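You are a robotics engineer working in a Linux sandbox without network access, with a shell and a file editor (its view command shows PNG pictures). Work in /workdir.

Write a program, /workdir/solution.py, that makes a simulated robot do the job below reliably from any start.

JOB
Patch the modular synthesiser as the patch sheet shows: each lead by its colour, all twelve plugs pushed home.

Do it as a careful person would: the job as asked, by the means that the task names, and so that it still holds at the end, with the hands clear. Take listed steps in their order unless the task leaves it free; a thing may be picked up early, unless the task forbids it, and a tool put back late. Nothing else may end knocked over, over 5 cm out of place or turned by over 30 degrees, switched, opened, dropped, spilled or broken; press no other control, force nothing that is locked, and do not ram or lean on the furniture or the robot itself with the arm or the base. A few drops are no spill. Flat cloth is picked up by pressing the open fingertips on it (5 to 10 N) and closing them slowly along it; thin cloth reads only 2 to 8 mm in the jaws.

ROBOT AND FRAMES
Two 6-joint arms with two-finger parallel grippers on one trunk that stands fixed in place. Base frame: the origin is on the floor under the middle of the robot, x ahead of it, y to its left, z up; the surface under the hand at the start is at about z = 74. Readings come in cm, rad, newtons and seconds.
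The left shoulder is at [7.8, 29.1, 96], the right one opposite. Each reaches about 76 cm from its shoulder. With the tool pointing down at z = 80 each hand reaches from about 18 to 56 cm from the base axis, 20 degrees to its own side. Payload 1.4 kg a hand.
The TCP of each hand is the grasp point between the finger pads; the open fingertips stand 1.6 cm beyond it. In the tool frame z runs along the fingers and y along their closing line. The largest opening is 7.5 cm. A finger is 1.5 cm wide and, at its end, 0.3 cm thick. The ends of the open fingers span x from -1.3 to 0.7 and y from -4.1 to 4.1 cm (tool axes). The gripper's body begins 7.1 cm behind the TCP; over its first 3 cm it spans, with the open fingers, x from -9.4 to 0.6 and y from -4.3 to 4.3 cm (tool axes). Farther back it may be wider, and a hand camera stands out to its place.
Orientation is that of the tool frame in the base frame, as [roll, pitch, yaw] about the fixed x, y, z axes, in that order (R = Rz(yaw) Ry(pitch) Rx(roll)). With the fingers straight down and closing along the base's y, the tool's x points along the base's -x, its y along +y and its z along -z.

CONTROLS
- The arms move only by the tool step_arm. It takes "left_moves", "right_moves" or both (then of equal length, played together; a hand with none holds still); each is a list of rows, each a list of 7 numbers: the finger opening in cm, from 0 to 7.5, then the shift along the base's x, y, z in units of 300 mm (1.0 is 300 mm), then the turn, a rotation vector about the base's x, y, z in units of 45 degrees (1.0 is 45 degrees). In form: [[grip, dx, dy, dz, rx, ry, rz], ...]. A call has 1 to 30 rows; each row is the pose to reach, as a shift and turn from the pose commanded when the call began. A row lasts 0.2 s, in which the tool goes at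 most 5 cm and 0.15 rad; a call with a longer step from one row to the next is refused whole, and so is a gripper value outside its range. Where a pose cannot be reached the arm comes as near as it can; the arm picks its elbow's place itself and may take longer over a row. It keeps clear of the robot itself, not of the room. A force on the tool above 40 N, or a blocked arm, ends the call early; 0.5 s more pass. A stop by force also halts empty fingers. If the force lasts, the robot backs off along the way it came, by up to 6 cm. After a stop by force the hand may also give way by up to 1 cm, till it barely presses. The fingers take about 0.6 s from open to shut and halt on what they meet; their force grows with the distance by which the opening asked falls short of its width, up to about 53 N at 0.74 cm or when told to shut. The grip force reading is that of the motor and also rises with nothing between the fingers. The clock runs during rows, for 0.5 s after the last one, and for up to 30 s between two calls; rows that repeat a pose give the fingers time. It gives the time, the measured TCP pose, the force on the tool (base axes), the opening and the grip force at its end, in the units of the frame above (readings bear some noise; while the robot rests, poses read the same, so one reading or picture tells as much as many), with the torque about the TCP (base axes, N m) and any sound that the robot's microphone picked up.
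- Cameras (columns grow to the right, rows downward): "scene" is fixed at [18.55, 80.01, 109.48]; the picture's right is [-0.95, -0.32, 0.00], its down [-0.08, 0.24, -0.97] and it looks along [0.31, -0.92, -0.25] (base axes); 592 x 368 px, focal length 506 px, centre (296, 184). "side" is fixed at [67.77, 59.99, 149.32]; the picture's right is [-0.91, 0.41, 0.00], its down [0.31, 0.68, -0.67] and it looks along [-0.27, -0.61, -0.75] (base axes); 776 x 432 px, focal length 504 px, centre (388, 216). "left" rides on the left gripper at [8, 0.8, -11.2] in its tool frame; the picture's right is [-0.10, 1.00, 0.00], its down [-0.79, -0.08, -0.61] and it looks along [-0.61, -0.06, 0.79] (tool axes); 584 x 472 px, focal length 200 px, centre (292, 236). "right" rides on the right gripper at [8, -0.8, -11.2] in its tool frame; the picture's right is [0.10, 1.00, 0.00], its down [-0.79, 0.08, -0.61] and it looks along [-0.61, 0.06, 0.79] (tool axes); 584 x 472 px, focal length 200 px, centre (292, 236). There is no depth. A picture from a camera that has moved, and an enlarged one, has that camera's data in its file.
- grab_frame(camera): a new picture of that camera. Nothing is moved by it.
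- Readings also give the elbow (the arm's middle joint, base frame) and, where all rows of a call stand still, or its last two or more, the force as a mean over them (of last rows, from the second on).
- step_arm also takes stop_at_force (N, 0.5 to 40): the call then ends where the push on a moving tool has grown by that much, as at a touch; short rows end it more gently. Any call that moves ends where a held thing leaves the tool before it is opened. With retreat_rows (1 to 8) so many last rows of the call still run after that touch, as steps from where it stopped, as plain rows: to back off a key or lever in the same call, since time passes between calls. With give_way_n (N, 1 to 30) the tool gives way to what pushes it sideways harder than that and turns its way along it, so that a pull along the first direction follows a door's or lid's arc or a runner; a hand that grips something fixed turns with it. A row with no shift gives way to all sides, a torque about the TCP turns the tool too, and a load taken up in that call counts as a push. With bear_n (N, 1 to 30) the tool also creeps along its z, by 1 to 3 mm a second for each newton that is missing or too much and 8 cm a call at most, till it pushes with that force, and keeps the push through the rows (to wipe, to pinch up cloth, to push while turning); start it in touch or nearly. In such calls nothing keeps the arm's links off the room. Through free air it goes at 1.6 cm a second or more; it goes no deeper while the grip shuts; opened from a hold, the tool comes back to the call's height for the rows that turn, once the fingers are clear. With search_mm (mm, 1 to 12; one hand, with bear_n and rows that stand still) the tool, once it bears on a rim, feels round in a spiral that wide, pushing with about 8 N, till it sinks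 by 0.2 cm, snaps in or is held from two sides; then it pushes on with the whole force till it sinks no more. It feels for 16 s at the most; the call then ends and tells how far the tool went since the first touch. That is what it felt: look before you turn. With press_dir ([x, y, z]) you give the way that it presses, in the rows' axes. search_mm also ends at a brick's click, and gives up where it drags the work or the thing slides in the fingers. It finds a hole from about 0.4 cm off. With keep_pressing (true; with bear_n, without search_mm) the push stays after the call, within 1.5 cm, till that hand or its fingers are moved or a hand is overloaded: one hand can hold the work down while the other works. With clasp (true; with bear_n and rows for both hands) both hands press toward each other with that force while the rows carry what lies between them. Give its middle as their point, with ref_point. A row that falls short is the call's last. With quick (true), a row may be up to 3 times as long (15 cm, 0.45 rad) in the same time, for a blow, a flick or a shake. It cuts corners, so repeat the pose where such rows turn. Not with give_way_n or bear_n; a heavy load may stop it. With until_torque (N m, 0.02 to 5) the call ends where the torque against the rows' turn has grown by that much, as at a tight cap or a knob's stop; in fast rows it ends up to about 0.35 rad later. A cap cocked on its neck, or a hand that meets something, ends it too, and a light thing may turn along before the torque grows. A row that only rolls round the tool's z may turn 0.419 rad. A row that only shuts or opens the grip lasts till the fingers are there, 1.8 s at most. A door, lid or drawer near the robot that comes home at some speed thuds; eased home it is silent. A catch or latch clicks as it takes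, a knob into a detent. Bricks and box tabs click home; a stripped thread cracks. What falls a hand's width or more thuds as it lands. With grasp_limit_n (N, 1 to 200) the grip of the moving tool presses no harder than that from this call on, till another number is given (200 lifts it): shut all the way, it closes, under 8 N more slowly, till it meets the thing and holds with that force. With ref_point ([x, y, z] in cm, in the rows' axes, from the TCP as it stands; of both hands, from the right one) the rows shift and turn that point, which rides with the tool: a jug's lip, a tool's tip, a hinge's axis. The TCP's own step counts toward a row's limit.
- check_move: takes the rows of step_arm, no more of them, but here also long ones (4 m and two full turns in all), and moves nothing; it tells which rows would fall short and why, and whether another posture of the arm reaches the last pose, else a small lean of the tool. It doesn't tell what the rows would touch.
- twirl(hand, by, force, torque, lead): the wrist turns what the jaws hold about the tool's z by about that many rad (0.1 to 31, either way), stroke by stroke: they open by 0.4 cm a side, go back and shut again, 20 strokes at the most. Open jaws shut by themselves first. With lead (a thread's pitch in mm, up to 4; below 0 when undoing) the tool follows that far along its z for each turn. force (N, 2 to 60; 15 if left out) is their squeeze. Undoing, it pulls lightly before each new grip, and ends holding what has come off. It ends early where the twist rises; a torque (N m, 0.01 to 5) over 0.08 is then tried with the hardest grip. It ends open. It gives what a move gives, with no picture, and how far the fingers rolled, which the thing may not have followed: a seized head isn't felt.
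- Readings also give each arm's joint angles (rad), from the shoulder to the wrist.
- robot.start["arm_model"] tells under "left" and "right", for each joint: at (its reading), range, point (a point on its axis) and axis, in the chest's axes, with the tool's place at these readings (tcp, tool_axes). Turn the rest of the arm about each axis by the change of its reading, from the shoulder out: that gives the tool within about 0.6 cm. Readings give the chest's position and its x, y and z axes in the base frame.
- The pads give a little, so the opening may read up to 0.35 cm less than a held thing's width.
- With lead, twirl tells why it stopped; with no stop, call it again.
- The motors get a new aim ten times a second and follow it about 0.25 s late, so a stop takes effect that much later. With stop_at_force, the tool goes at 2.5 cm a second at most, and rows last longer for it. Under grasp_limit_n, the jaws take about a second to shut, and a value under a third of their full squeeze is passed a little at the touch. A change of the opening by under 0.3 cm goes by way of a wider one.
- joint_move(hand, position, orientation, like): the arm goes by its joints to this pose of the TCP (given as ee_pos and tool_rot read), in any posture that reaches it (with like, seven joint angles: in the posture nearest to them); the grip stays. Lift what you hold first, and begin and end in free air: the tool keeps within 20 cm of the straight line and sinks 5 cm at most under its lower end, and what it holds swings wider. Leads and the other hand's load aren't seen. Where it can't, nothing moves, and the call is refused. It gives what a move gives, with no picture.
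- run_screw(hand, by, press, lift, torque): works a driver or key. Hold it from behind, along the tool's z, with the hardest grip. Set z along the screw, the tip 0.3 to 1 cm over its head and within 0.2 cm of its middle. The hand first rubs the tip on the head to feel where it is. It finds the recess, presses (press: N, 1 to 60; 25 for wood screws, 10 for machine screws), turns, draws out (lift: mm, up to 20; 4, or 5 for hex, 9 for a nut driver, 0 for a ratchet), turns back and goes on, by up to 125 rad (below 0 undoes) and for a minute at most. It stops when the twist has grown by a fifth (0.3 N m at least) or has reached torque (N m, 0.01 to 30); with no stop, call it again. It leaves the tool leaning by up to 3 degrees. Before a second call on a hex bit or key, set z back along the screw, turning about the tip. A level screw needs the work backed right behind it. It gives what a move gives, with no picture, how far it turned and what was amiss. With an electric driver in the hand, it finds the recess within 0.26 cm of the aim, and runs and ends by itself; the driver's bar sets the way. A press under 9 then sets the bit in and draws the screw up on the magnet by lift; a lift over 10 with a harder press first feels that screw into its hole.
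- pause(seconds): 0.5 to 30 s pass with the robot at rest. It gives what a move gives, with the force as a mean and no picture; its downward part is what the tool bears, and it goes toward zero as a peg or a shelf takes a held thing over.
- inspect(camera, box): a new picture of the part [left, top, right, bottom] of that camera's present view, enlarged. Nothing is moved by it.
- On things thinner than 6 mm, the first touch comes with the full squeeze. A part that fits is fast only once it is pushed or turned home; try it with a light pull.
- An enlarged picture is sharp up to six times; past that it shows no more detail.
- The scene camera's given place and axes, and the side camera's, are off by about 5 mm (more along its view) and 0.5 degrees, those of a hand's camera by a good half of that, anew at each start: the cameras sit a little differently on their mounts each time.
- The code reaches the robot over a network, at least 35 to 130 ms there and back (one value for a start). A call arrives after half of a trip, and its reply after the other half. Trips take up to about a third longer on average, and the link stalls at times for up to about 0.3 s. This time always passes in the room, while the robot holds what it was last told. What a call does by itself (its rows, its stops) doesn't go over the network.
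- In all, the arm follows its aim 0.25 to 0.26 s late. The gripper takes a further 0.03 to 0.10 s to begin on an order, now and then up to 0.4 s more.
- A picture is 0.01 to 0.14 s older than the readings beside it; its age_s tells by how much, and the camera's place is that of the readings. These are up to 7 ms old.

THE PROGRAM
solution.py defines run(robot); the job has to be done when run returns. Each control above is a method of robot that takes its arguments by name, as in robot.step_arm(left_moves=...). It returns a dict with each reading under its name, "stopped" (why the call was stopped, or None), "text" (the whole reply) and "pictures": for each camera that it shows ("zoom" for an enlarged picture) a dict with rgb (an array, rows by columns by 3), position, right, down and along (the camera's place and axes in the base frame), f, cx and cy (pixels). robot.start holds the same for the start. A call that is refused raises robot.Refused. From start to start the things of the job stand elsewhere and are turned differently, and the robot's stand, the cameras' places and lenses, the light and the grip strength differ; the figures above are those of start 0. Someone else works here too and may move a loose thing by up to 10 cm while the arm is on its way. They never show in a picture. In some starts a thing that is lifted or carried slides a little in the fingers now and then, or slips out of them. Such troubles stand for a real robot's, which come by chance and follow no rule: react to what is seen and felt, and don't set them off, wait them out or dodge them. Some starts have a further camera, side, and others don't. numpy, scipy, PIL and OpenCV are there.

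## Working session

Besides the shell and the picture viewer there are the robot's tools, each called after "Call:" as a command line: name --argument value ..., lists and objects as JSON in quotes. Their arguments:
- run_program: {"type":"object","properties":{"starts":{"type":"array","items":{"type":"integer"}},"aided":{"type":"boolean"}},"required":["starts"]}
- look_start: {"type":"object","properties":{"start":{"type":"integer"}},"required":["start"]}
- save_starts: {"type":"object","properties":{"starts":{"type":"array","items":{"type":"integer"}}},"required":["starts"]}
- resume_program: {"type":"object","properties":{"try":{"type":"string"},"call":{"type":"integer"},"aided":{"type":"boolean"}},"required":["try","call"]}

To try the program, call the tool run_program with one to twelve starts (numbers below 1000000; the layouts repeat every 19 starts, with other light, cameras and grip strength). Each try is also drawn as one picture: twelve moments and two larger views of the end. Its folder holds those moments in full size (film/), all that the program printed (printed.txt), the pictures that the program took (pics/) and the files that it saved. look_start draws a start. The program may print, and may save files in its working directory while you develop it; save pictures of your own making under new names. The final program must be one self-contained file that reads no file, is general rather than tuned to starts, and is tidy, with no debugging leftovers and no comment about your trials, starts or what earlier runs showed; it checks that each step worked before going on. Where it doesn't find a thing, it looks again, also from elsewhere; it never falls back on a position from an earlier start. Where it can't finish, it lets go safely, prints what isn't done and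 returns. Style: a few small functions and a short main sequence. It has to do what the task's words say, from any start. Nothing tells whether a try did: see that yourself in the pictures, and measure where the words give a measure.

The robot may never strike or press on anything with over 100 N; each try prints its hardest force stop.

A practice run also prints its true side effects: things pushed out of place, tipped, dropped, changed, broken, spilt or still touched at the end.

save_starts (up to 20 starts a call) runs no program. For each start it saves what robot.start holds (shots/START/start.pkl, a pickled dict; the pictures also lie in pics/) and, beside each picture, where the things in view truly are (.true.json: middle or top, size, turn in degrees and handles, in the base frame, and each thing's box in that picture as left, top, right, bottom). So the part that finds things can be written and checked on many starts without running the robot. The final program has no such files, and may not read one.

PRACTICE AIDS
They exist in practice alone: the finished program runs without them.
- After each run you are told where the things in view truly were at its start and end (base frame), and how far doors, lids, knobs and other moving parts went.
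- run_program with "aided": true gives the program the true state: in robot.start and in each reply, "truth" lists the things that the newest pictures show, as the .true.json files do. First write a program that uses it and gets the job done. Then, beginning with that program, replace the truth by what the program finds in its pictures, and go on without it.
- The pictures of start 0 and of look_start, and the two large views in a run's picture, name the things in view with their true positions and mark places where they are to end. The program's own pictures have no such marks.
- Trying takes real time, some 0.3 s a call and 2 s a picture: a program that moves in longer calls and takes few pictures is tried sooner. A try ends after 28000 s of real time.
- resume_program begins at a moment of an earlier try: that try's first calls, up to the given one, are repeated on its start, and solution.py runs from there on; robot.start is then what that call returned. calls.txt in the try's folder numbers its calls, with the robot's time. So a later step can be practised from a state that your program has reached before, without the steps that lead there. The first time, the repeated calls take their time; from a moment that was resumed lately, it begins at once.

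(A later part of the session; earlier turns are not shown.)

```bash
cd /workdir; cat src/f_work.py
```

```text
# ---------------------------------------------------------------- handling plugs

def choose_grip(rig, colour, plugs, jacks):
    """The best grip on one of the plugs, and which of the jacks it goes to; none if it is first laid down elsewhere."""
    def worth(grip, jack=None):
        if jack:
            detour = norm(grip.plug.p - JACKS[jack]) - min(norm(plug.p - JACKS[jack]) for plug in plugs)
            crossed = grip.plug.R[1, 2] * (JACKS[jack][1] - np.mean([JACKS[other][1] for other in jacks])) < 0
            cost = 0.12 * detour + 1.5 * crossed
        else:
            cost = 2.1 + rig.carries - 0.3 * min(best_place(grip, colour)[1], 1)
        cost += 6 * max(0.9 - close_view(grip)[1], 0)
        return grip.merit - cost + 1.2 * (grip.arm is rig.busy) + rig.random.normal(0, 0.6 * min(rig.failures, 3))

    choices = [(worth(grip, jack), grip, jack) for arm in rig.arms for jack in jacks
               for grip in inserting_grips(arm, plugs, jack) if grip]
    if max((merit for merit, _, _ in choices), default=0) < 3.8 or rig.failures > 1:
        choices += [(worth(grip), grip, None) for arm in rig.arms for plug in plugs for grip in carrying_grips(arm, plug)]
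    for merit, grip, jack in sorted(choices, key=lambda c: -c[0])[:3]: note('  choice %.1f' % merit, grip.text, jack, grip.plug.p)  # DEV
    if not choices:
        raise Trouble(f"the {colour} plug can't be gripped where it lies")
    return max(choices, key=lambda choice: choice[0])[1:]


def approach(grip):
    """Stop short of a plug with the jaws open, and learn the arm's errors there, or near there, from the panel."""
    arm = grip.arm
    if not arm.looks:
        survey(arm.rig, np.array(list(JACKS.values())) + Z, np.array([-14, grip.plug.p[1] / 2, 24]), [arm])
    arm.opening = grip.opening
    near, stand = close_view(grip)[0], stand_behind(grip.plug)
    note('closeview', close_view(grip)[1])  # DEV
    go(arm, near, stand=stand)
    if not arm.look()[1]:
        go(arm, panel_view(arm), stand=stand)
        arm.look()
        go(arm, near, stand=stand)


def take(grip, plug):
    """Close the jaws on a plug, whose pose may differ a little from the grip's. Tips that go low rest on the ground."""
    arm = grip.arm
    tool = aligned(grip.plug, plug) @ grip.plug.inverse() @ grip.tool
    tips = tool.outer(gripper_spheres(arm.hand, grip.opening)[:TIPS, :3])
    arm.settle(tool.shifted(1.5 * grip.back), 0.25, 3)
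    if (tips[:, 2] - ground_under(tips)).min() < 0.15:
        way = arm.joints_for(tool.shifted(np.outer([1.2, 0.9, 0.6, 0.3, 0, 0, 0, 0], grip.back)))
        push = np.outer([0, 0, 0, 0, 0.3, 0.65, 1, 1], arm.pushing_aim(tool, 3) - arm.joints_for(tool))
        arm.play(arm.leading(limited(way)) + push)
        note('settle', 'P', (tool.outer(FINGERTIP[None]) - arm.pose().outer(FINGERTIP[None]))[0], np.degrees(arm.pose().twist_to(tool)[:3]))  # DEV
    else:
        arm.settle(tool, 0.2, 2)
    width = arm.set_opening(0)
    note('width', width, (tool.outer(FINGERTIP[None]) - arm.pose().outer(FINGERTIP[None]))[0])  # DEV
    watch(arm.rig, plug.p, 7, 'took')  # DEV
    arm.grip = grip
    if not grip.width - 0.27 < width < BODY[1] + 0.27:
        release(arm, 4 * grip.back)
        raise Trouble("the jaws didn't close on the plug alone")


def release(arm, away):
    arm.set_opening(OPEN)
    arm.grip = None
    arm.move(within_reach(arm, arm.pose(), away))


def pick_up(rig, colour, plugs, jacks):
    """Lift one of a lead's loose plugs; gives the grip and the jack, as choose_grip does."""
    for leeway in (1, 1.7, 2.4):
        grip, jack = choose_grip(rig, colour, plugs, jacks)
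        approach(grip)
        plug = locate_plug(grip.arm, colour, grip.plug, seen_before=True)
        if not plug:
            break
        report(rig, colour, 'close', plug)  # DEV
        if norm(plug.p - grip.plug.p) < 1 + 0.8 * leeway and norm(plug.R[:, 2] - grip.plug.R[:, 2]) < 0.17 * leeway:
            take(grip, plug)
            grip.arm.move(within_reach(grip.arm, grip.arm.pose(), 4 * grip.back))
            return grip, jack
        plugs = [plug]
    raise Trouble(f"the {colour} plug isn't where it was seen")


def trail(arm, length, goal, pin):
    """Lift a whole lead clear of the synth, set its end down, and draw it out along `pin` toward the tool pose `goal`."""
    here, top = arm.pose(), length + 15
    rise = np.array([min(here.p[0], 12), here.p[1], top]) - here.p
    way = [here.shifted(share * rise) for share in (0.25, 0.5, 1)]
    way += [goal.shifted(height * Z - share * (length + 3) * pin)
            for share, height in ((1, top - goal.p[2]), (1, length + 2), (0.45, 0.8 * length), (0.1, 0.35 * length))]
    way = [tipped_to_reach(arm, tool) for tool in way[:3]] + [dangling(arm, tool) for tool in way[3:]]
    arm.follow(way[:4], speed=3, hold=10)
    watch(arm.rig, arm.pose().p - 15 * Z, 25, 'hang')  # DEV
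    arm.follow(way[4:], speed=2.5)
    watch(arm.rig, goal.p - 10 * pin, 25, 'trail')  # DEV


def tether(rig, colour):
    """For a lead with one plug in: the place and the length within which its other plug must stay."""
    return next(((JACKS[jack] + 3 * Z, LEADS[colour][1] - 2) for jack in rig.jacks_of(colour)), None)


def lay_down(grip, colour):
    """Lay the held plug where it can be taken again for inserting."""
    arm, limit, (place, merit) = grip.arm, tether(grip.arm.rig, colour), best_place(grip, colour)
    if merit < -15:
        raise Trouble(f"there is no place to lay the {colour} plug")
    tool = place @ grip.held.inverse()
    if not limit:
        trail(arm, LEADS[colour][1], tool, place.R[:, 2])
    go(arm, within_reach(arm, tool, 2.5 * Z), tether=limit)
    arm.settle(tool.shifted(0.1 * Z), 0.2, 2)
    release(arm, 5 * Z)
    watch(arm.rig, place.p, 20, 'laid')  # DEV


def see_hold(grip, colour, home):
    """See how the held plug sits in the jaws: with the hand's camera, then just over its home with the fixed one."""
    arm = grip.arm
    plug = arm.pose() @ grip.held
    fit, covariance = fit_held_plug(arm.zoom(plug.p, 2.8), colour, arm.pose(), plug), held_spread(arm.pose(), plug)
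    if fit.shows(6):
        grip.held, covariance = arm.pose().inverse() @ fit.plug, 2 * fit.covariance + spread(0.01, 0.05)
    report(arm.rig, colour, 'in hand' if fit.shows(6) else 'NOT SEEN in hand', fit.plug)  # DEV
    arm.move(aligned(arm.pose() @ grip.held, home).shifted(2.5 * Z) @ grip.held.inverse())
    plug = fit_from_side(arm.rig, colour, arm.pose() @ grip.held, covariance)
    if plug:
        grip.held = arm.pose().inverse() @ plug
    report(arm.rig, colour, 'from side', arm.pose() @ grip.held)  # DEV
    note('held phi %.0f' % np.degrees(np.arctan2(grip.held.R[0, 2], grip.held.R[2, 2])), grip.held.inner(FINGERTIP[None])[0])  # DEV
    as_taken = norm(grip.held.inner(FINGERTIP[None])[0] - [-0.25, 0, BODY[0]]) < 0.75
    if sum([fit.shows(6), bool(plug), as_taken]) < 2 or abs(arm.width() - grip.width) > 0.3:
        raise Trouble(f"the {colour} plug isn't seen to sit well in the jaws")


def hover_over(grip, colour, jack):
    """Carry the held plug over a jack; gives its pose when home."""
    arm, home = grip.arm, best_seat(grip.arm, grip.held, jack)[0]
    for height in (4, 8, 6):
        tool = home @ grip.held.inverse()
        go(arm, tool.shifted(max(4.5, height - arm.camera(tool).p[2]) * Z), tether=tether(arm.rig, colour))
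        if arm.look()[1]:
            see_hold(grip, colour, home)
            return leaned(grip, aligned(arm.pose() @ grip.held, home), jack)
    raise Trouble(f"{jack} isn't in view")


def leaned(grip, home, jack):
    """A held plug's pose in a jack, leaned about its tip as far as is needed to keep the hand off the table."""
    angles, tip = np.linspace(-0.28, 0.28, 15), Pose(TIP, np.eye(3))
    leans = Pose(0 * Z, turn(np.outer(angles, grip.held.R[1])))
    homes = home @ tip @ leans @ tip.inverse()
    gaps = clearances(grip.arm, homes @ grip.held.inverse(), spare=jack)[:, TIPS:].min(1)
    best = np.argmax(np.minimum(gaps, 0.5) - abs(angles))
    note('lean %.0f gap %.2f (%.2f)' % (np.degrees(angles[best]), gaps[best], gaps[7]))  # DEV
    if gaps[best] < -0.1:
        raise Trouble("the plug has turned in the jaws")
    return homes[best]


def pin_offset(grip, home):
    """Where the held plug's tip is, from its place when the plug is at `home`."""
    return ((grip.arm.pose() @ grip.held).outer(TIP[None]) - home.outer(TIP[None]))[0]


def enter(grip, home):
    """Rub the held plug's pin in a zigzag over the jack in which it is to be at `home`; tells whether it went in."""
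    arm, tool, bias = grip.arm, home @ grip.held.inverse(), np.zeros(3)
    ahead = unit(tool.R[:, 2] * [1, 1, 0])
    zigzag = (np.outer(np.linspace(-0.45, 0.63, 19), ahead)
              + np.outer(0.8 * np.sin(np.arange(19) * np.pi / 3), np.cross(Z, ahead)))
    way = np.vstack([zigzag[0] + 1.55 * Z, zigzag[0] + 1.35 * Z, zigzag + 1.3 * Z])
    push = np.outer(np.minimum(np.arange(len(way)) / 2, 1), arm.pushing_aim(tool, 3) - arm.joints_for(tool))
    F = np.stack([ahead, np.cross(Z, ahead), Z])  # DEV
    for k in range(3):
        if k:
            arm.move(tool.shifted(bias + zigzag[0] + 2.5 * Z))
        arm.settle(tool.shifted(bias + zigzag[0] + 1.8 * Z), 0.2, 2)
        arm.play(arm.leading(arm.joints_for(tool.shifted(bias + way))) + push)
        rubbed = pin_offset(grip, home)
        arm.steer([arm.pushing_aim(replace(tool, p=arm.pose().p - 0.2 * Z), 9)], 1.5, 1)
        note('  CYCLE', k, F @ rubbed, F @ pin_offset(grip, home))  # DEV
        if arm.width() < 0.7:
            raise Trouble("the plug has left the jaws")
        if pin_offset(grip, home)[2] < 0.72:
            return True
        bias += 0.6 * (0.45 * ahead - rubbed) * [1, 1, 0]
    return False


def push_home(arm, tool, force):
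    """Push the held plug down its jack; tells whether it snapped in."""
    snaps = arm.rig.snaps
    tool = replace(tool, p=np.r_[arm.pose().p[:2], tool.p[2] + 0.25])
    arm.steer([arm.pushing_aim(tool, force)], speed=3, hold=2)
    note('  pushed', arm.pose().p - tool.p + 0.25 * Z, arm.rig.state[arm.hand + '_ft_force'], arm.rig.snaps - snaps)  # DEV
    arm.steer([arm.pushing_aim(replace(tool, p=arm.pose().p), 1)])
    return arm.rig.snaps > snaps


def leave_plug(arm):
    release(arm, -6 * unit(arm.pose().R[:, 2] * [1, 1, 0.7]))


def insert(grip, colour, jack):
    """Put the held plug into a jack and let go of it. If it isn't heard to snap in, press again, and then look."""
    arm, rig = grip.arm, grip.arm.rig
    snaps = rig.snaps
    for _ in range(2):
        home = hover_over(grip, colour, jack)
        tool = home @ grip.held.inverse()
        if enter(grip, home):
            rig.seated[jack] = colour
            push_home(arm, tool, 20)
            leave_plug(arm)
            watch(rig, JACKS[jack] + [-4, 0, 2], 14, 'left')  # DEV
            report(rig, colour, 'SEATED ' + jack, home)  # DEV
            if rig.snaps == snaps:
                attempt(press_again, rig, jack, 0.5)
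            if rig.snaps == snaps:
                check(rig, [jack])
            break
        arm.move(tool.shifted(4 * Z))
    if jack not in rig.seated:
        raise Trouble(f"the {colour} plug didn't enter {jack}")


def take_in_jack(rig, jack, height):
    """Take hold of a plug that stands `height` above home in its jack; gives the grip."""
    plug = home_pose(jack).shifted(height * Z)
    grips = [grip for arm in rig.arms for grip in inserting_grips(arm, [plug], jack, spare=jack) if grip]
    if not grips:
        raise Trouble(f"the plug in {jack} can't be reached")
    grip = max(grips, key=lambda grip: grip.merit + 1.2 * (grip.arm is rig.busy))
    note('AGAIN', jack, grip.text)  # DEV
    approach(grip)
    take(grip, plug)
    grip.arm.grip = None
    return grip


def press_again(rig, jack, height):
    arm = take_in_jack(rig, jack, height).arm
    push_home(arm, arm.pose().shifted(-height * Z), 28)
    leave_plug(arm)


def pull_out(rig, jack):
    """Pull a plug out of its jack, no harder than it needs; gives the grip."""
    grip = take_in_jack(rig, jack, 0)
    arm, tool = grip.arm, grip.arm.pose()
    for force in range(6, 27, 4):
        arm.steer([arm.pushing_aim(tool.shifted(0.5 * Z), -force)], speed=3, hold=1)
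        note('  pulled', force, (arm.pose() @ grip.held).p - JACKS[jack] - Z, arm.width(), rig.state[arm.hand + '_ft_force'])  # DEV
        if pin_offset(grip, grip.plug)[2] > PIN_LENGTH + 0.3 and arm.width() > 0.7:
            del rig.seated[jack]
            arm.grip = grip
            arm.move(within_reach(arm, tool, 6 * Z))
            return grip
    raise Trouble(f"the plug doesn't come out of {jack}")


# ---------------------------------------------------------------- the job

def fetch(rig, colour):
    """Bring a lead to the synth's front if it lies behind; tells whether it was there already."""
    plugs = find_loose_plugs(rig, colour)
    if lies_behind(rig, colour, plugs):
        lay_down(pick_up(rig, colour, plugs, [])[0], colour)
    return not lies_behind(rig, colour, plugs)


def plug_in(rig, colour):
    """Plug in one more end of a lead, or lay it where that can be done; tells whether both ends are in."""
    plugs = find_loose_plugs(rig, colour)
    free = [jack for jack in LEADS[colour][2:] if jack not in rig.seated]
    grip, jack = pick_up(rig, colour, plugs, [] if lies_behind(rig, colour, plugs) else free)
    if jack:
        insert(grip, colour, jack)
    else:
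        lay_down(grip, colour)
    rig.carries = 0 if jack else rig.carries + 1
    return len(rig.jacks_of(colour)) == 2


def start_afresh(rig, colour):
    """Pull a lead's only plugged end out again and lay the whole lead out, which frees it and undoes its loops."""
    lay_down(pull_out(rig, rig.jacks_of(colour)[0]), colour)


def let_go(rig):
    """After trouble: lay down what is held and open the jaws; after more, see that the synth is where it was."""
    arm = rig.busy
    if arm and arm.grip and arm.width() > 0.2:
        with suppress(Trouble, rig.robot.Refused):
            lay_down(arm.grip, rig.colour)
    if arm and arm.opening < OPEN:
        with suppress(Trouble, rig.robot.Refused):
            release(arm, 3 * Z - 3 * arm.pose().R[:, 2])
    if rig.failures % 3 == 2:
        with suppress(Trouble, rig.robot.Refused):
            find_synth(rig)


def attempt(step, rig, *arguments):
    """What a step gives, or None if it ran into trouble."""
    try:
        result = step(rig, *arguments)
        rig.failures = 0
        return result
    except (Trouble, rig.robot.Refused) as trouble:
        print(f"Trouble: {trouble}")
        watch(rig, np.array([-6, 0, 0]), 25, 'trouble')  # DEV
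        rig.failures += 1
        let_go(rig)
        return None


def persist(step, rig, colour):
    """Repeat a step on a lead till it is done. If its second plug won't go in, the lead is started afresh."""
    rig.colour, rig.failures, rig.carries, stalls = colour, 0, 0, 0
    for _ in range(16):
        plugged = rig.jacks_of(colour)
        if FORCE and len(plugged) == 1 and colour in FORCE: FORCE.remove(colour); stalls = 4  # DEV
        note('=====', 'AFRESH' if plugged and stalls == 4 else step.__name__, colour, len(plugged))  # DEV
        if attempt(start_afresh if plugged and stalls == 4 else step, rig, colour) or stalls == 8:
            break
        stalls = stalls + 1 if rig.jacks_of(colour) == plugged else 0


def gather(rig):
    """Bring all leads to the front while no plugged lead stands in the way."""
    for colour in LEADS:
        if len(rig.lying[colour]) < 150:
            persist(fetch, rig, colour)


def patch(rig):
    for colour in LEADS:
        if len(rig.jacks_of(colour)) < 2:
            persist(plug_in, rig, colour)


def check(rig, jacks):
    """Look at the plugs in these jacks, and press on those that stand high; gives the jacks that were not in order."""
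    heights = plug_heights(rig, jacks)
    faulty = [jack for jack, height in heights.items() if height is None or height > LOOSE]
    for jack in faulty:
        if heights[jack] is None:
            del rig.seated[jack]
        else:
            attempt(press_again, rig, jack, heights[jack])
    return faulty


def run(robot):
    rig = Rig(robot)
    RIG.append(rig)  # DEV
    for arm in rig.arms:
        park(arm)
    if not any(find_synth(rig) for _ in range(3)):
        return print("Nothing is patched: the synthesiser isn't in view.")
    gather(rig)
    faulty = list(JACKS)
    for _ in range(ROUNDS):
        patch(rig)
        with suppress(Trouble, robot.Refused):
            faulty = [jack for _, _, *jacks in LEADS.values() for jack in jacks if jack not in rig.seated]
            faulty += check(rig, list(rig.seated))
        if not faulty:
            break
    if rig.busy:
        park(rig.busy)
    print("Not sure to be home: " + ", ".join(faulty) if faulty else "All twelve plugs are home.")
```

```bash
cd /workdir; cat src/e_find.py src/dev.py dev/x.py dev/e12.py dev/b.sh dev/ed.py
```

```text
# ---------------------------------------------------------------- finding things

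PARKED = np.array([0.6, -0.4, 1.2, 1.0, 0, 0])


def synth_sightings(rig):
    """Each fit of the panel to a fixed camera's picture: how many points fit, the synth's pose, the camera, its view."""
    for camera in (name for name in ("scene", "side") if name in rig.robot.start["pictures"]):
        view = Picture.of(rig.robot.grab_frame(camera=camera)["pictures"][camera])
        for rough in chain([rig.synth] if rig.synth else [], likely_synth_poses(view)):
            seen = replace(view, pose=rough.inverse() @ view.pose)
            picture = rig.photograph(camera, seen, 0 * Z, 15)
            found = locate_camera(picture, placement_doubt(picture))
            if found:
                seen.pose = seen.pose.twisted(found[0])
                seen.white = grey_tint(seen)
                synth = view.pose @ seen.pose.inverse()
                yield found[2], flat_pose(*synth.p[:2], np.arctan2(synth.R[1, 0], synth.R[0, 0])), camera, seen


def find_synth(rig):
    """Find the synth with a fixed camera, or check that it still stands where it was found."""
    if rig.busy:
        park(rig.busy)
    best, ends = 0, np.outer([-20, 20], Y)
    known = rig.synth
    for count, synth, *fixed in synth_sightings(rig):
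        if count > 1.3 * best:
            best, rig.fixed = count, fixed
            found = known if known and norm(synth.outer(ends) - known.outer(ends)).max() < 1 else synth
        if count > 300:
            break
    if best:
        rig.synth = found
        note('SYNTH', best, found.p, np.degrees(rotvec(found.R)[2]))  # DEV
    return best > 0


def go(arm, goal, **limits):
    """Bring an arm's tool to a pose in free air, after parking the other arm."""
    rig = arm.rig
    if rig.busy not in (None, arm):
        park(rig.busy)
    rig.busy = arm
    arm.follow(plan_way(arm, goal, **limits), hold=2)


def park(arm):
    q = PARKED * [1 if arm.hand == "left" else -1, 1, 1, 1, 1, 1]
    arm.follow(plan_way(arm, arm.pose(q)) if arm is arm.rig.busy else [q])
    arm.rig.busy = None


def survey(rig, targets, eye, arms):
    """Look at the targets from about `eye` with one of the arms; gives that arm and its picture."""
    for attempt in range(4):
        if attempt == 2:
            find_synth(rig)
        for arm in arms:
            arm.opening = OPEN
        views = [(arm, *plan_view(arm, targets, eye)) for arm in arms]
        arm, tool, merit = max(views, key=lambda view: view[2] + 2 * (view[0] is rig.busy))
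        note('survey', arm.hand, eye, ['%.1f' % v[2] for v in views], arm.camera(tool).p if tool else None)  # DEV
        if tool:
            go(arm, tool)
            picture, located = arm.look()
            if located:
                return arm, picture
        eye = eye * [0.8, 0.7, 1]
    raise Trouble("the hand's camera doesn't show the panel")


def fit_from_side(rig, colour, plug, covariance):
    """A plug's pose as the fixed camera sees it, or None if that doesn't show its front end."""
    camera, view = rig.fixed
    if not view.shows(view.pixels(plug.p[None]), 10)[0]:
        return None
    fit = fit_plug(rig.photograph(camera, view, plug.p, 3), colour, plug, covariance)
    return fit.plug if fit.shows(6) else None


def without_plugged(rig, picture, colour):
    """The picture with a lead's plugged plugs painted grey, so that they aren't taken for loose ones."""
    rgb, ring = picture.rgb.copy(), heading(np.arange(12) * np.pi / 6)
    hull = np.vstack([radius * ring + height * Z for radius, height in ((0.8, 0), (0.8, 2.3), (0.45, 3.5))])
    for jack in rig.jacks_of(colour):
        pixels = picture.pixels(JACKS[jack] + hull)
        if pixels.min() > -1e4:
            cv2.fillConvexPoly(rgb, cv2.convexHull(np.int32(pixels)), (128, 128, 128))
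    return replace(picture, rgb=rgb)


def locate_plug(arm, colour, rough, seen_before=False):
    """The pose of a loose plug that the hand's camera shows near a rough pose, or None."""
    picture, doubt = without_plugged(arm.rig, arm.zoom(rough.p, 4), colour), np.sqrt(0.02 + arm.camera_doubt()[5, 5])
    for guesses in (guess_plugs(picture, colour)[:2], [rough]):
        fits = [fit_loose_plug(picture, colour, guess, doubt, rough if seen_before else None) for guess in guesses]
        plugs = [fit.plug for fit in fits if fit.shows(17) and stands_out(picture, colour, fit.plug)]
        if plugs:
            plug = min(plugs, key=lambda plug: norm(plug.p - rough.p))
            return plug.shifted(max(TABLE + PLUG_RADIUS - plug.p[2], 0) * Z)
    return None


def note_leads(rig, picture):
    """Remember where the leads lie on the table before the synth. Their thick parts are plugs, which stand higher."""
    xs, ys = np.arange(-23, -6.3, 0.15), np.arange(-24.5, 24.5, 0.15)
    points = grid(xs, ys, [TABLE + 0.4]).reshape(len(xs), len(ys), 3)
    for colour in LEADS:
        seen = sample(colour_mask(picture, colour, strict=True), picture.pixels(points)) > 0.5
        thick = cv2.morphologyEx(np.uint8(seen), cv2.MORPH_OPEN, cv2.getStructuringElement(cv2.MORPH_ELLIPSE, (6, 6)))
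        rig.lying[colour] = (points + 0.8 * thick[..., None] * Z)[seen]
    note('lying', {c: len(p) for c, p in rig.lying.items()}); dump(dict(kind='lying', lying=dict(rig.lying), clock=rig.state['clock']))  # DEV


def lies_behind(rig, colour, plugs):
    return not rig.jacks_of(colour) and any(plug.p[0] > 2 for plug in plugs)


def find_loose_plugs(rig, colour):
    """Look before the synth and behind it, from ever other places, for the loose plugs of a lead."""
    plugged = rig.jacks_of(colour)
    for attempt in range(6):
        behind = attempt % 2 and (attempt > 1 or not plugged)
        targets = grid([10.5, 14, 18] if behind else np.arange(-23, 2, 3), np.arange(-24, 25, 4), [TABLE + 1])
        targets[box_distance(targets, *CASE) < 0, 2] = 1
        for jack in plugged:
            targets = targets[norm(targets - JACKS[jack]) < LEADS[colour][1] + 4]
        eye = np.array([2 if behind else -16, targets[:, 1].mean(), 26]) + rig.random.normal(0, [2, 5, 1]) * min(rig.failures + attempt // 2, 2)
        arm, picture = survey(rig, targets, eye, rig.arms)
        if not behind:
            note_leads(rig, picture)
        plugs = []
        for guess in guess_plugs(without_plugged(rig, picture, colour), colour)[:4]:
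            plug = len(plugs) + len(plugged) < 2 and locate_plug(arm, colour, guess)
            if plug and all(norm(plug.p - other.p) > 2 for other in plugs):
                plugs.append(plug)
                report(rig, colour, 'found', plug)  # DEV
        if plugs and (attempt or not lies_behind(rig, colour, plugs)):
            return plugs
    raise Trouble(f"no loose {colour} plug is in view")


def height_in_jack(picture, jack, colour):
    """How far a picture shows the plug in a jack to stand above home, or None."""
    fit = fit_plug(picture, colour, home_pose(jack).shifted(0.2 * Z), np.diag([0.03, 0.03, 0.03, 0.08, 0.08, 0.35]) ** 2)
    return fit.plug.p[2] - FACE if fit.shows(12) else None


def plug_heights(rig, jacks):
    """How far the plug in each of these jacks stands above home; None for one that no view shows there."""
    heights = dict.fromkeys(jacks)
    for attempt in range(6):
        doubtful = [jack for jack, height in heights.items() if height is None or (attempt < 3 and height > LOOSE)]
        if not doubtful:
            break
        targets = np.array([JACKS[jack] + Z for jack in doubtful])
        first = targets[rig.random.integers(len(targets))]
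        eye = np.array([-20, (first if attempt else targets.mean(0))[1], 17]) + rig.random.normal(0, [2, 4, 2]) * min(attempt, 2)
        arm, _ = survey(rig, targets, eye, rig.arms)
        while doubtful:
            middle = np.array([-1.5, JACKS[doubtful[0]][1], 1])
            picture = arm.zoom(middle, 6.5)
            for jack in [jack for jack in doubtful if abs(JACKS[jack][1] - middle[1]) < 5.5]:
                doubtful.remove(jack)
                seen = [h for h in (heights[jack], height_in_jack(picture, jack, rig.seated[jack])) if h is not None]
                heights[jack] = min(seen, default=None)
        note('heights', {j: h and round(float(h), 2) for j, h in heights.items()})  # DEV
    return heights

import pickle, time as _time
np.set_printoptions(precision=2, suppress=True, linewidth=190)
import time; FORCE = []; LOG = [0]; RIG = []; TRUTH = {}; WATCH = True; LIMIT = 2000; T0 = _time.time()
def note(*a):
    with open('notes.txt', 'a') as f: _print('%6.1f' % (RIG[0].state['clock'] if RIG else 0), *a, file=f)
_print = print
def print(*a):
    note('PRINT', *a); _print('%.0f' % (RIG[0].state['clock'] if RIG else 0), *a, flush=True)
def dump(d):
    with open('log.pkl', 'ab') as f: pickle.dump(d, f)
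def tapped(reply):
    TRUTH['now'] = reply.get('truth') or []
    if 'heard' in reply: note('HEARD in picture', reply['heard'])
    return reply
def keep(cam, picture):
    if not RIG: return
    rig = RIG[0]; n = LOG[0]; LOG[0] += 1
    d = dict(kind='pic', n=n, cam=cam, tag=TRUTH.pop('tag', ''), rgb=cv2.imencode('.png', picture.rgb)[1], p=picture.pose.p, R=picture.pose.R, f=picture.f, centre=picture.centre, white=picture.white, truth=TRUTH.get('now'), clock=rig.state['clock'], seated=dict(rig.seated))
    for arm in rig.arms:
        if arm.hand == cam or (arm is rig.busy and cam not in HANDS):
            if rig.synth: d.update(hand=arm.hand, tool=(arm.pose().p, arm.pose().R), read=(arm.reading().p, arm.reading().R), opening=arm.opening, errors=arm.errors.copy(), doubt=arm.doubt.copy())
    if rig.synth: d.update(synth=(rig.synth.p, rig.synth.R))
    dump(d); note('pic', n, cam, d['tag'], 'real %d' % (_time.time() - T0))
def relog(picture, tag):
    if RIG: dump(dict(kind='re', n=LOG[0] - 1, tag=tag, p=picture.pose.p, R=picture.pose.R, white=picture.white))
    if tag == 'UNLOCATED': note(tag)
def fitlog(picture, colour, guess, prior, fit):
    plug = fit.plug
    if RIG: dump(dict(kind='fit', n=LOG[0] - 1, f=picture.f, colour=colour, guess=(guess.p, guess.R), prior=prior, plug=(plug.p, plug.R), cov=fit.covariance, ok=fit.fitting > .4))
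    note('  fit' if prior is not None else '  best', colour, '%.1f %.1f' % (fit.fitting[:6].sum(), fit.fitting.sum()), plug.p, plug.R[:, 2])
def watch(rig, at, radius, tag=''):
    if not WATCH or not rig.fixed: return
    TRUTH['tag'] = tag
    cam, v = rig.fixed
    if 'side' in rig.robot.start['pictures'] and radius > 5:
        cam = 'side'; v = Picture.of(rig.robot.start['pictures'][cam]); v.pose = rig.synth.inverse() @ v.pose
    rig.photograph(cam, v, np.array(at, float), radius)
def report(rig, colour, tag, plug):
    T = [(rig.synth.inner(np.array([t['centre']]))[0], t.get('tilt')) for t in TRUTH.get('now') or [] if t['name'] == colour + ' plug']
    t = min(T, key=lambda t: norm(t[0] - plug.p), default=None)
    note(tag, colour, plug.p, plug.R[:, 2], *(('| err', plug.p - t[0], 'tilt %.0f/%s' % (np.degrees(np.arccos(min(1, abs(plug.R[2, 2])))), t[1])) if t else ()))
def played(arm, n):
    s = arm.rig.state
    if s['clock'] > LIMIT: raise SystemExit
    if s['stopped']: note('STOP', s['stopped'][:150])
    if 'heard' in s: note('HEARD', s['heard'])
    off = (arm.aim - arm.joints()) / SLACK
    if abs(off).max() > 2.5: note('  lag', off.round(1), s[arm.hand + '_ft_force'])
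    dump(dict(kind='move', clock=s['clock'], hand=arm.hand, n=n, aim=arm.aim, q=arm.joints(), F=s[arm.hand + '_ft_force'], width=arm.width(), text=s['text'][:300] if s['stopped'] else ''))
ARW = 1.5
LIMIT = 1300
LIMIT = 1700
FORCE = list(LEADS)
#!/bin/bash
# build an experiment: library + dev helpers + experiment
cd /workdir; cat src/[a-y]_*.py src/dev.py "$@" > solution.py; python3 -m py_compile solution.py
def edit(path, *pairs):
    path='/workdir/src/'+path if '/' not in path else path
    s=open(path).read()
    for a,b in pairs:
        if isinstance(a,tuple):
            i=s.index(a[0]); j=s.index(a[1],i+1) if a[1] else len(s); s=s[:i]+b+s[j:]
        else:
            assert a in s,(path,a); s=s.replace(a,b)
    open(path,'w').write(s)
```

```bash
cd /workdir; cat src/b_plug.py; cat dev/at.py; cat dev/t109.py
```

```text
# ---------------------------------------------------------------- seeing plugs

# Where a plug's outline is looked at: six points on the front face, then a pair on the sides at each z.
OUTLINE_Z = np.repeat([0.75, 0.55, 0.35, 0.1, -0.15, -0.4, -0.7, -1.0, -1.4, -1.8, -2.0, -2.25, -2.7, -3.1], 2)
WHOLE = np.ones(6 + len(OUTLINE_Z), bool)
BESIDE_JAWS = np.r_[WHOLE[:6], abs(OUTLINE_Z + 0.5) > 0.8]


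@dataclass
class Fit:
    """A plug's pose, the covariance of its twist, and how well each point of its outline fits, from 0 to 1."""
    plug: Pose
    covariance: np.ndarray
    fitting: np.ndarray

    def shows(self, points):
        return self.fitting.sum() >= points and self.fitting[:6].sum() >= 1.8

    def merit(self):
        """How well the outline fits, less for a loose plug that would point up, sink into the ground or float."""
        pin = self.plug.R[:, 2]
        afloat = self.plug.p[2] - ground_under(self.plug.p) - resting_height(pin)
        return self.fitting.sum() - 10 * max(pin[2], 0) - min(max(-2 * afloat, afloat), 3)


def colour_mask(picture, colour, strict=False):
    """How surely each pixel has a lead's colour, from 0 to 1. A strict mask leaves out wood, a pale orange."""
    hue = LEADS[colour][0]
    hsv = cv2.cvtColor(blur(picture.rgb.astype(np.float32), 0.7) / np.float32(picture.white), cv2.COLOR_RGB2HSV)
    off = abs((hsv[..., 0] - hue + 180) % 360 - 180)
    saturation = hsv[..., 1] * np.interp(hsv[..., 2], (0, 25, 70, 160, 220), (0, 0.8, 0.92, 0.97, 1.3))
    ramp = (0.42, 0.62) if strict and colour == "orange" else (0.28, 0.5) if hue < 60 else (0.22, 0.42)
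    mask = np.clip(((11 if hue < 60 else 22) - off) / 4 + 0.5, 0, 1) * np.float32(np.interp(saturation, ramp, (0, 1)))
    highlight = cv2.getStructuringElement(cv2.MORPH_ELLIPSE, (3 + 2 * int(min(picture.f, 1200) / 160),) * 2)
    return np.where(hsv[..., 2] > 110, cv2.morphologyEx(mask, cv2.MORPH_CLOSE, highlight), mask)


def plug_outline(plug, eye):
    """Points on plugs' outlines as seen from `eye`, and the outward way at each."""
    pin, view = plug.R[..., None, :, 2], unit(plug.p - eye)[..., None, :]
    slant, across = dot(pin, view)[..., None], unit(np.cross(pin, view))
    away, ahead = np.cross(across, pin) * np.sign(slant), unit(pin - slant * view)
    sine, rounding = np.outer([0.52, 0.7, 0.86], [1, -1]).reshape(-1, 1), 0.12
    cosine = np.sqrt(1 - sine ** 2)
    face_out = unit(sine * abs(slant) * across + cosine * ahead)
    face = (FACE - rounding) * pin + (PLUG_RADIUS - rounding) * (sine * across - cosine * away) + rounding * face_out
    z = OUTLINE_Z[:, None]
    radius = np.interp(z, *PLUG_PROFILE)
    taper = (radius - np.interp(z - 0.01, *PLUG_PROFILE)) / 0.01
    cosine = np.minimum(taper * abs(slant) / np.sqrt(1.0001 - slant ** 2), 0.9)
    radial = np.resize([1, -1], z.shape) * np.sqrt(1 - cosine ** 2) * across + cosine * away
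    return (plug.p[..., None, :] + np.concatenate([face, z * pin + radius * radial], -2),
            np.concatenate([face_out, unit(radial - taper * pin)], -2))


def outline_contrast(picture, mask, plugs, gap):
    """How much higher the mask is `gap` inside the plugs' outlines than outside, at each point of them."""
    points, outward = plug_outline(plugs, picture.pose.p)
    return sample(mask, picture.pixels(points - gap * outward)) - sample(mask, picture.pixels(points + gap * outward))


def stands_out(picture, colour, plug):
    """Whether the colour ends at a plug's outline, as it doesn't on a box of that colour."""
    points, outward = plug_outline(plug, picture.pose.p)
    return sample(colour_mask(picture, colour, strict=True), picture.pixels(points + 0.45 * outward)).mean() < 0.18


def ground_under(points):
    return np.where(box_distance(points * [1, 1, 0], *CASE) < 0.5, 0, TABLE)


def resting_height(pins):
    """How high above the ground plugs rest with their pins pointing these ways."""
    sine = -pins[..., 2]
    cosine = np.sqrt(1.0001 - sine ** 2)
    return np.maximum(PLUG_RADIUS * cosine + 0.9 * abs(sine), 0.17 * cosine + (FACE + PIN_LENGTH) * sine)


def in_work_area(points):
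    return ((points > [-32, -36, TABLE - 3]) & (points < [24, 36, 8])).all(-1)


def guess_plugs(picture, colour):
    """Rough poses of what may be plugs, the likeliest first. They are sought where the colour is thickest."""
    mask, eye = colour_mask(picture, colour, strict=True), picture.pose.p
    thickness = blur(cv2.distanceTransform(np.uint8(mask > 0.6), cv2.DIST_L2, 5), 1.0)
    peaks = (thickness > picture.f / 170) & (thickness >= cv2.dilate(thickness, np.ones((9, 9), np.uint8)))
    pins = unit(heading(np.arange(24) * np.pi / 12) - np.array([0, 0.4, 1, 2.5])[:, None, None] * Z).reshape(-1, 3)
    soft, found = blur(mask, max(0.6, picture.f / 300)), []
    for ray, half_width in zip(picture.rays(np.argwhere(peaks)[:, ::-1] + 0.5), thickness[peaks]):
        by_size = PLUG_RADIUS * picture.f / (half_width + 0.7)
        depths = (np.array([[TABLE], [0]]) + resting_height(pins) - eye[2]) / min(ray[2], -1e-3)
        depths = np.vstack([depths, by_size + 0 * depths[0]])[..., None] + np.zeros(3)
        places = eye + depths[..., None] * ray + np.array([-0.3, 0.2, 0.7])[:, None] * pins[:, None]
        some = in_work_area(places) & (abs(np.log(np.maximum(depths, 1) / by_size)) < 0.4)
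        if some.any():
            plugs = pointing(places[some], np.broadcast_to(pins[:, None], places.shape)[some])
            contrast = outline_contrast(picture, soft, plugs, 0.22)
            parts = np.stack([part.mean(1) for part in np.split(contrast, [6, 22], 1)])
            afloat = abs(plugs.p[:, 2] - ground_under(plugs.p) - resting_height(plugs.R[..., 2]))
            end_on = abs(plugs.R[..., 2] @ unit(ray)) > 0.88
            scores = (parts.sum(0) + parts.min(0)) / 4 - 0.03 * afloat - end_on
            found.append((scores.max(), plugs[np.argmax(scores)]))
    guesses = []
    for score, plug in sorted(found, key=lambda item: -item[0]):
        if score > 0.42 and all(norm(np.cross(plug.p - other.p, unit(plug.p - eye))) > 2 for other in guesses):
            guesses.append(plug)
            plug.score = score  # DEV
            note('guess %s %.2f' % (colour, score), plug.p, plug.R[:, 2])  # DEV
    return guesses


def snap_outline(picture, mask, guess, prior, visible, twist):
    """Draw a plug's outline, from `twist` of a guess on, to the edges of the masked colour."""
    smooth, scale = blur(picture.rgb.astype(np.float32), 0.8), picture.scale(guess.p)
    slop = 0.5 + 0.02 * scale

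    def pixels(twists):
        return picture.pixels(plug_outline(guess.twisted(twists), picture.pose.p)[0])

    for reach in np.maximum(2, np.round(np.array([0.3, 0.15, 0.07, 0.04]) * scale)):
        points, outward = plug_outline(guess.twisted(twist), picture.pose.p)
        inward = unit(picture.pixels(points - 0.01 * outward) - picture.pixels(points))
        found, rise = nearest_edge(smooth, picture.pixels(points), inward, reach, mask)
        usable = visible & (rise > 3) & picture.shows(found, 3)
        twist, covariance, errors = robust_fit(lambda t: dot(pixels(t) - found, inward), twist, prior,
                                               usable * 0.15, max(slop, reach / 4))
    return Fit(guess.twisted(twist), covariance, usable * np.exp(-0.5 * (errors / slop) ** 2))


def fit_plug(picture, colour, guess, prior, visible=WHOLE):
    """Fit a plug's outline near a guess whose twist has the covariance `prior`."""
    mask, scale, inverse = colour_mask(picture, colour), picture.scale(guess.p), np.linalg.inv(prior)

    def score(twists, sigma):
        contrast = outline_contrast(picture, blur(mask, max(sigma * scale, 0.7)), guess.twisted(twists), 1.3 * sigma)
        return contrast @ np.where(visible, 1, 0.3) + contrast[:, :6].sum(1) - 0.2 * dot(twists @ inverse, twists)

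    fit = snap_outline(picture, mask, guess, prior, visible, random_search(score, prior, np.geomspace(0.2, 0.07, 5)))
    fitlog(picture, colour, guess, prior, fit)  # DEV
    return fit


def fit_loose_plug(picture, colour, guess, doubt, earlier=None):
    """Fit a plug at whichever slant to the view suits best.

    One that lies flat, within `doubt` of the ground, is preferred, and so is one that points as it did `earlier`.
    """
    eye, mask = picture.pose.p, colour_mask(picture, colour)
    first = fit_plug(picture, colour, guess, spread(0.2, 0.3, 1.5, guess.p - eye))
    view, pin = unit(first.plug.p - eye), first.plug.R[:, 2]
    ahead, face = unit(pin - (pin @ view) * view), first.plug.p + FACE * pin
    fits = [(0, first)]
    for slant in np.radians([-50, -22, 22, 50]):
        pin = np.cos(slant) * ahead + np.sin(slant) * view
        fit = snap_outline(picture, mask, pointing(face - FACE * pin, pin), spread(0.25, 0.3, 2, view), WHOLE, np.zeros(6))
        fits.append((0, fit))
    if earlier and earlier.R[:, 2] @ pin > 0:
        same = pointing(face - FACE * earlier.R[:, 2], earlier.R[:, 2])
        fits.append((1.5, snap_outline(picture, mask, same, spread(0.04, 0.3, 2, view), WHOLE, np.zeros(6))))
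    for ground in (TABLE, 0):
        pin = unit(ahead - ahead[2] / min(view[2], -0.05) * view)
        flat = pointing(face + (ground + PLUG_RADIUS - face[2]) / min(view[2], -0.05) * view - FACE * pin, pin)
        if norm(flat.p - first.plug.p) < 6 and ground_under(flat.p) == ground:
            fit = snap_outline(picture, mask, flat, np.diag([0.015, 0.015, 0.3, 2, 2, doubt]) ** 2, WHOLE, np.zeros(6))
            fits.append((4 - abs(fit.plug.R[2, 2]) / 0.05 - abs(fit.plug.p[2] - flat.p[2]) / (2 * doubt), fit))
    note('   starts', ' '.join('%.0f(%.2f,%.1f)' % (m + f.merit(), f.plug.R[2, 2], f.plug.p[2]) for m, f in fits))  # DEV
    best = max(fits, key=lambda item: item[0] + item[1].merit())[1]
    fitlog(picture, colour, guess, None, best)  # DEV
    return best


def spread(angle, shift, depth=0.0, view=Z):
    """A twist's covariance: `angle` and `shift` every way, and `depth` more along `view`."""
    covariance = np.diag([angle] * 3 + [shift] * 3) ** 2
    covariance[3:, 3:] += depth ** 2 * np.outer(unit(view), unit(view))
    return covariance


def held_spread(tool, plug):
    """The covariance of a held plug's twist: it may have slid and turned between the jaws, but hardly across them."""
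    closing = tool.R[:, 1]
    covariance = spread(0.025, 0.25, 0.25, plug.R[:, 2])
    covariance[:3, :3] += 0.13 ** 2 * np.outer(closing, closing)
    return covariance


def fit_held_plug(picture, colour, tool, plug):
    """Fit a held plug as it was taken and as its cable may have turned it since, and keep the better fit."""
    guesses = (plug.twisted(np.r_[angle * tool.R[:, 1], 0, 0, 0]) for angle in (0.03, 0.22))
    fits = (fit_plug(picture, colour, guess, held_spread(tool, plug), BESIDE_JAWS) for guess in guesses)
    return max(fits, key=lambda fit: fit.fitting.sum() + fit.fitting[:6].sum())
# rebuild a rig at a time of a run
exec(open('/workdir/dev/t10.py').read().split("if __name__")[0])
def dump(d): pass
def note(*a):
    if LOUD[0]: _print('   ',*a)
LOUD=[0]
def rawlog(d):
    out=[]
    with open(f'/workdir/runs/{d}/log.pkl','rb') as f:
        while True:
            try: out.append(pickle.load(f))
            except EOFError: return out
def rig_at(d,t,colour):
    n=int(d.split('start')[1]); rig=mkrig(n%19); rig.colour=colour; rig.state=dict(rig.state)
    for e in rawlog(d):
        if e.get('clock',0)>t: break
        if e['kind']=='pic':
            rig.seated=e['seated']
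            if 'synth' in e: rig.synth=Pose(*e['synth'])
            if 'errors' in e: a=rig.arms[HANDS.index(e['hand'])]; a.errors=e['errors'].copy(); a.doubt=e['doubt'].copy(); a.looks=1
        if e['kind']=='lying': rig.lying=e['lying']
        if e['kind']=='move':
            a=rig.arms[HANDS.index(e['hand'])]; T=arm_chain(a.hand,e['q'])[2]; a.aim=e['aim']; rig.busy=a
            rig.state[a.hand+'_ee_pos']=T.p; rig.state[a.hand+'_tool_rot']=Rotation.from_matrix(T.R).as_euler('xyz')
    return rig
def lying_plug(p,pin): return pointing(np.array(p,float),unit(np.array(pin,float)))
src=open('/workdir/dev/t108.py').read()
src=src.replace("R.append(r)","R.append(r)\n        if r[1][2]>r[0][2]+12: show(a,goal,d,t0)").replace("if r[1][1]>.6 or r[1][0]>1 or r[0][0]>1.5:","if 0:")
def show(a,goal,d,t0):
    global ARW
    _print(d,t0,a.hand,a.pose().p.round(),goal.p.round(),'w %.1f'%0)
    for ARW in (0,1.5):
        W=np.vstack([a.joints(),plan_way(a,goal)]); q=np.vstack([np.linspace(x,y,n) for x,y,n in zip(W,W[1:],(3,8,3))]); T=a.pose(q); S_=gripper_spheres(a.hand,OPEN)
        ar=(arch_distances(a.rig,T.outer(S_[:,:3]))-S_[:,3]).min(0); _print('   ',a.pose(W[1]).p.round(),a.pose(W[2]).p.round(),ar.min(1).round(1),S_[ar.argmin(1),2].round().astype(int))
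exec(src)
```

```bash
cd /workdir; cat dev/t100.py; echo ------; cat dev/t101.py; echo ------; cat dev/t107.py; echo -----; cat dev/t108.py; cp -r src old/src_024b
```

```text
exec(open('/workdir/dev/at.py').read())
rig=rig_at('024_start225',305.5,'orange'); _print(rig.synth.p,rig.seated)
for a in rig.arms:
    _print(a.hand,[(j,[round(best_seat(a,held_plug(np.radians(x),.55),j)[1],1) for x in (25,40,50,57,63,68)]) for j in LEADS['orange'][2:]])
a=rig.arms[0]
for x in (-12,-14.5,-16):
  for y in (-8,-2):
    row=[]
    for yaw in range(90,271,20):
        g=inserting_grips(a,[lying_plug([x,y,-4.4],heading(np.radians(yaw)))],'AMP IN')[0]
        row.append('%5.1f'%g.merit if g else '    -')
    _print(x,y,*row)
------
exec(open('/workdir/dev/at.py').read())
rig=rig_at('024_start225',305.5,'orange'); a=rig.arms[0]
import time
_print('        ',*['%5d'%y for y in range(200,291,10)])
for x in (-11,-13,-15):
  for y in (-8,-14,-20):
    row=[];row2=[]
    for yaw in range(200,291,10):
        P=lying_plug([x,y,-4.4],heading(np.radians(yaw)))
        g=inserting_grips(a,[P],'AMP IN')[0]
        row.append('%5.1f'%g.merit if g else '    -')
        pins=P.R[:,2]; Q=Pose(P.p[None],np.stack([Z,np.cross(pins,Z),pins],-1)[None])
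        regrips = [Pose(0 * Z, turn(roll * Z)) @ held_plug(angle, 0.5).inverse() for angle, roll in grid([1, 1.18], [-0.2, 0, 0.2])]
        row2.append('%5.1f'%max(ease(a,Q@r)[0] for r in regrips))
    _print('%4d%4d'%(x,y),*row,' |',*row2)
t=time.time(); inserting_grips(a,[P],'AMP IN'); _print(time.time()-t)
------
import glob,re,numpy as np
exec(open('/workdir/src/a_geom.py').read())
np.set_printoptions(precision=1,suppress=True)
def V(s): return [np.array(m.split(),float) for m in re.findall(r'\[([^\]]*)\]',s)]
R=[]
for d in sorted(glob.glob('runs/02[1-4]_start*')):
    try: N=open(d+'/notes.txt').read().split('\n')
    except: continue
    J={};place=None;took=False;ch=None
    for i,l in enumerate(N):
        b=l[7:]
        if b.startswith('====='): w=b.split(); c=w[2]; one=w[-1]=='1' and w[1]=='plug_in'; last=place; place=None; took=False
        if b.startswith('SEATED'): w=b.split(); J[w[3]]=JACKS[w[1]+' '+w[2]]
        if b.startswith('width'): took=True
        if b.startswith('place') and took and one: place=(c,*V(b))
        if b.startswith('PRINT'): place=None; last=None
        if b.startswith('found') and last and last[0]==c and one:
            p,pin=V(b)[:2]; j=J[c]; L=LEADS[c][1]; ch=next(x for x in N[i:] if 'choice' in x or 'PRINT' in x)
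            a=lambda v:np.degrees(np.arctan2(v[1],v[0]))%360
            R.append((c,L-norm((last[1]-j)[:2]),L-norm((p-j)[:2]),a(last[2])-a(last[1]-j),(a(pin)-a(last[2])+180)%360-180,pin[2],'None' not in ch,d[5:])); last=None
for c in LEADS:
    r=np.array([x[1:7] for x in R if x[0]==c],float)
    if len(r): print(c,len(r),'slack planned',r[:,0].mean().round(1),'found',r[:,1].mean().round(1),'+-',r[:,1].std().round(1),'turn rms',np.sqrt((r[:,3]**2).mean()).round(),'dip',r[:,4].mean().round(2),'insertable',r[:,5].mean().round(2))
for x in R:
    if x[0] in('orange','red'): print(x[0],'%.0f %.1f bend %.0f turn %.0f dip %.2f'%x[1:6],x[6],x[7])
-----
exec(open('/workdir/dev/at.py').read())
import re
def measure(a,W):
    W=np.vstack([a.joints(),W]); q=np.vstack([np.linspace(x,y,25) for x,y in zip(W,W[1:])]); T=a.pose(q); S_=gripper_spheres(a.hand,OPEN)
    ar=(arch_distances(a.rig,T.outer(S_[:,:3]))-S_[:,3]).min((0,2)); return too_near(ar,T.p,0.5),too_near(clearances(a,T).min(1),T.p,1.5),norm(np.diff(T.p,axis=0)).sum(),ar[0],ar[-1]
R=[]
for d in sys.argv[1:]:
    E=rawlog(d); N=open(f'runs/{d}/notes.txt').read().split('\n'); n=int(d.split('start')[1]); rig=mkrig(n%19); rig.state=dict(rig.state)
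    ways=[]
    for i,l in enumerate(N):
        if l[7:].startswith('way cost'): ways.append((float(l[:6]),next((float(x[:6]) for x in N[i:] if x[7:].startswith('   short') or 'ASTRAY' in x or 'STOP' in x),9999)))
    k=0
    for t0,t1 in ways:
        while k<len(E) and E[k].get('clock',0)<=t0+.05:
            e=E[k]; k+=1
            if e['kind']=='pic':
                rig.seated=e['seated']
                if 'synth' in e: rig.synth=Pose(*e['synth'])
                if 'errors' in e: rig.arms[HANDS.index(e['hand'])].errors=e['errors'].copy()
            if e['kind']=='move':
                T=arm_chain(e['hand'],e['q'])[2]; rig.state[e['hand']+'_ee_pos']=T.p; rig.state[e['hand']+'_tool_rot']=Rotation.from_matrix(T.R).as_euler('xyz')
        M=[e for e in E[k:k+12] if e['kind']=='move' and e['clock']<=t1+.05]
        if not M or len(rig.seated)<2: continue
        a=rig.arms[HANDS.index(M[-1]['hand'])]; a.opening=OPEN; goal=a.pose(M[-1]['aim']); r=[]
        for ARW in (0,1.5): t=time.time(); r.append(measure(a,plan_way(a,goal))+(time.time()-t,))
        R.append(r)
        if r[1][1]>.6 or r[1][0]>1 or r[0][0]>1.5: _print(d,t0,a.hand,a.pose().p.round(),goal.p.round(),np.round(r[0][:5],1),np.round(r[1][:3],1))
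R=np.array(R)
for j in (0,1): _print(len(R),'arch',np.histogram(R[:,j,0],[-9,.5,1,2,3,4,99])[0],'room',np.histogram(R[:,j,1],[-9,.3,.6,1,2,99])[0],'len',R[:,j,2].mean(),'cpu',R[:,j,5].mean(),R[:,j,5].max())
```

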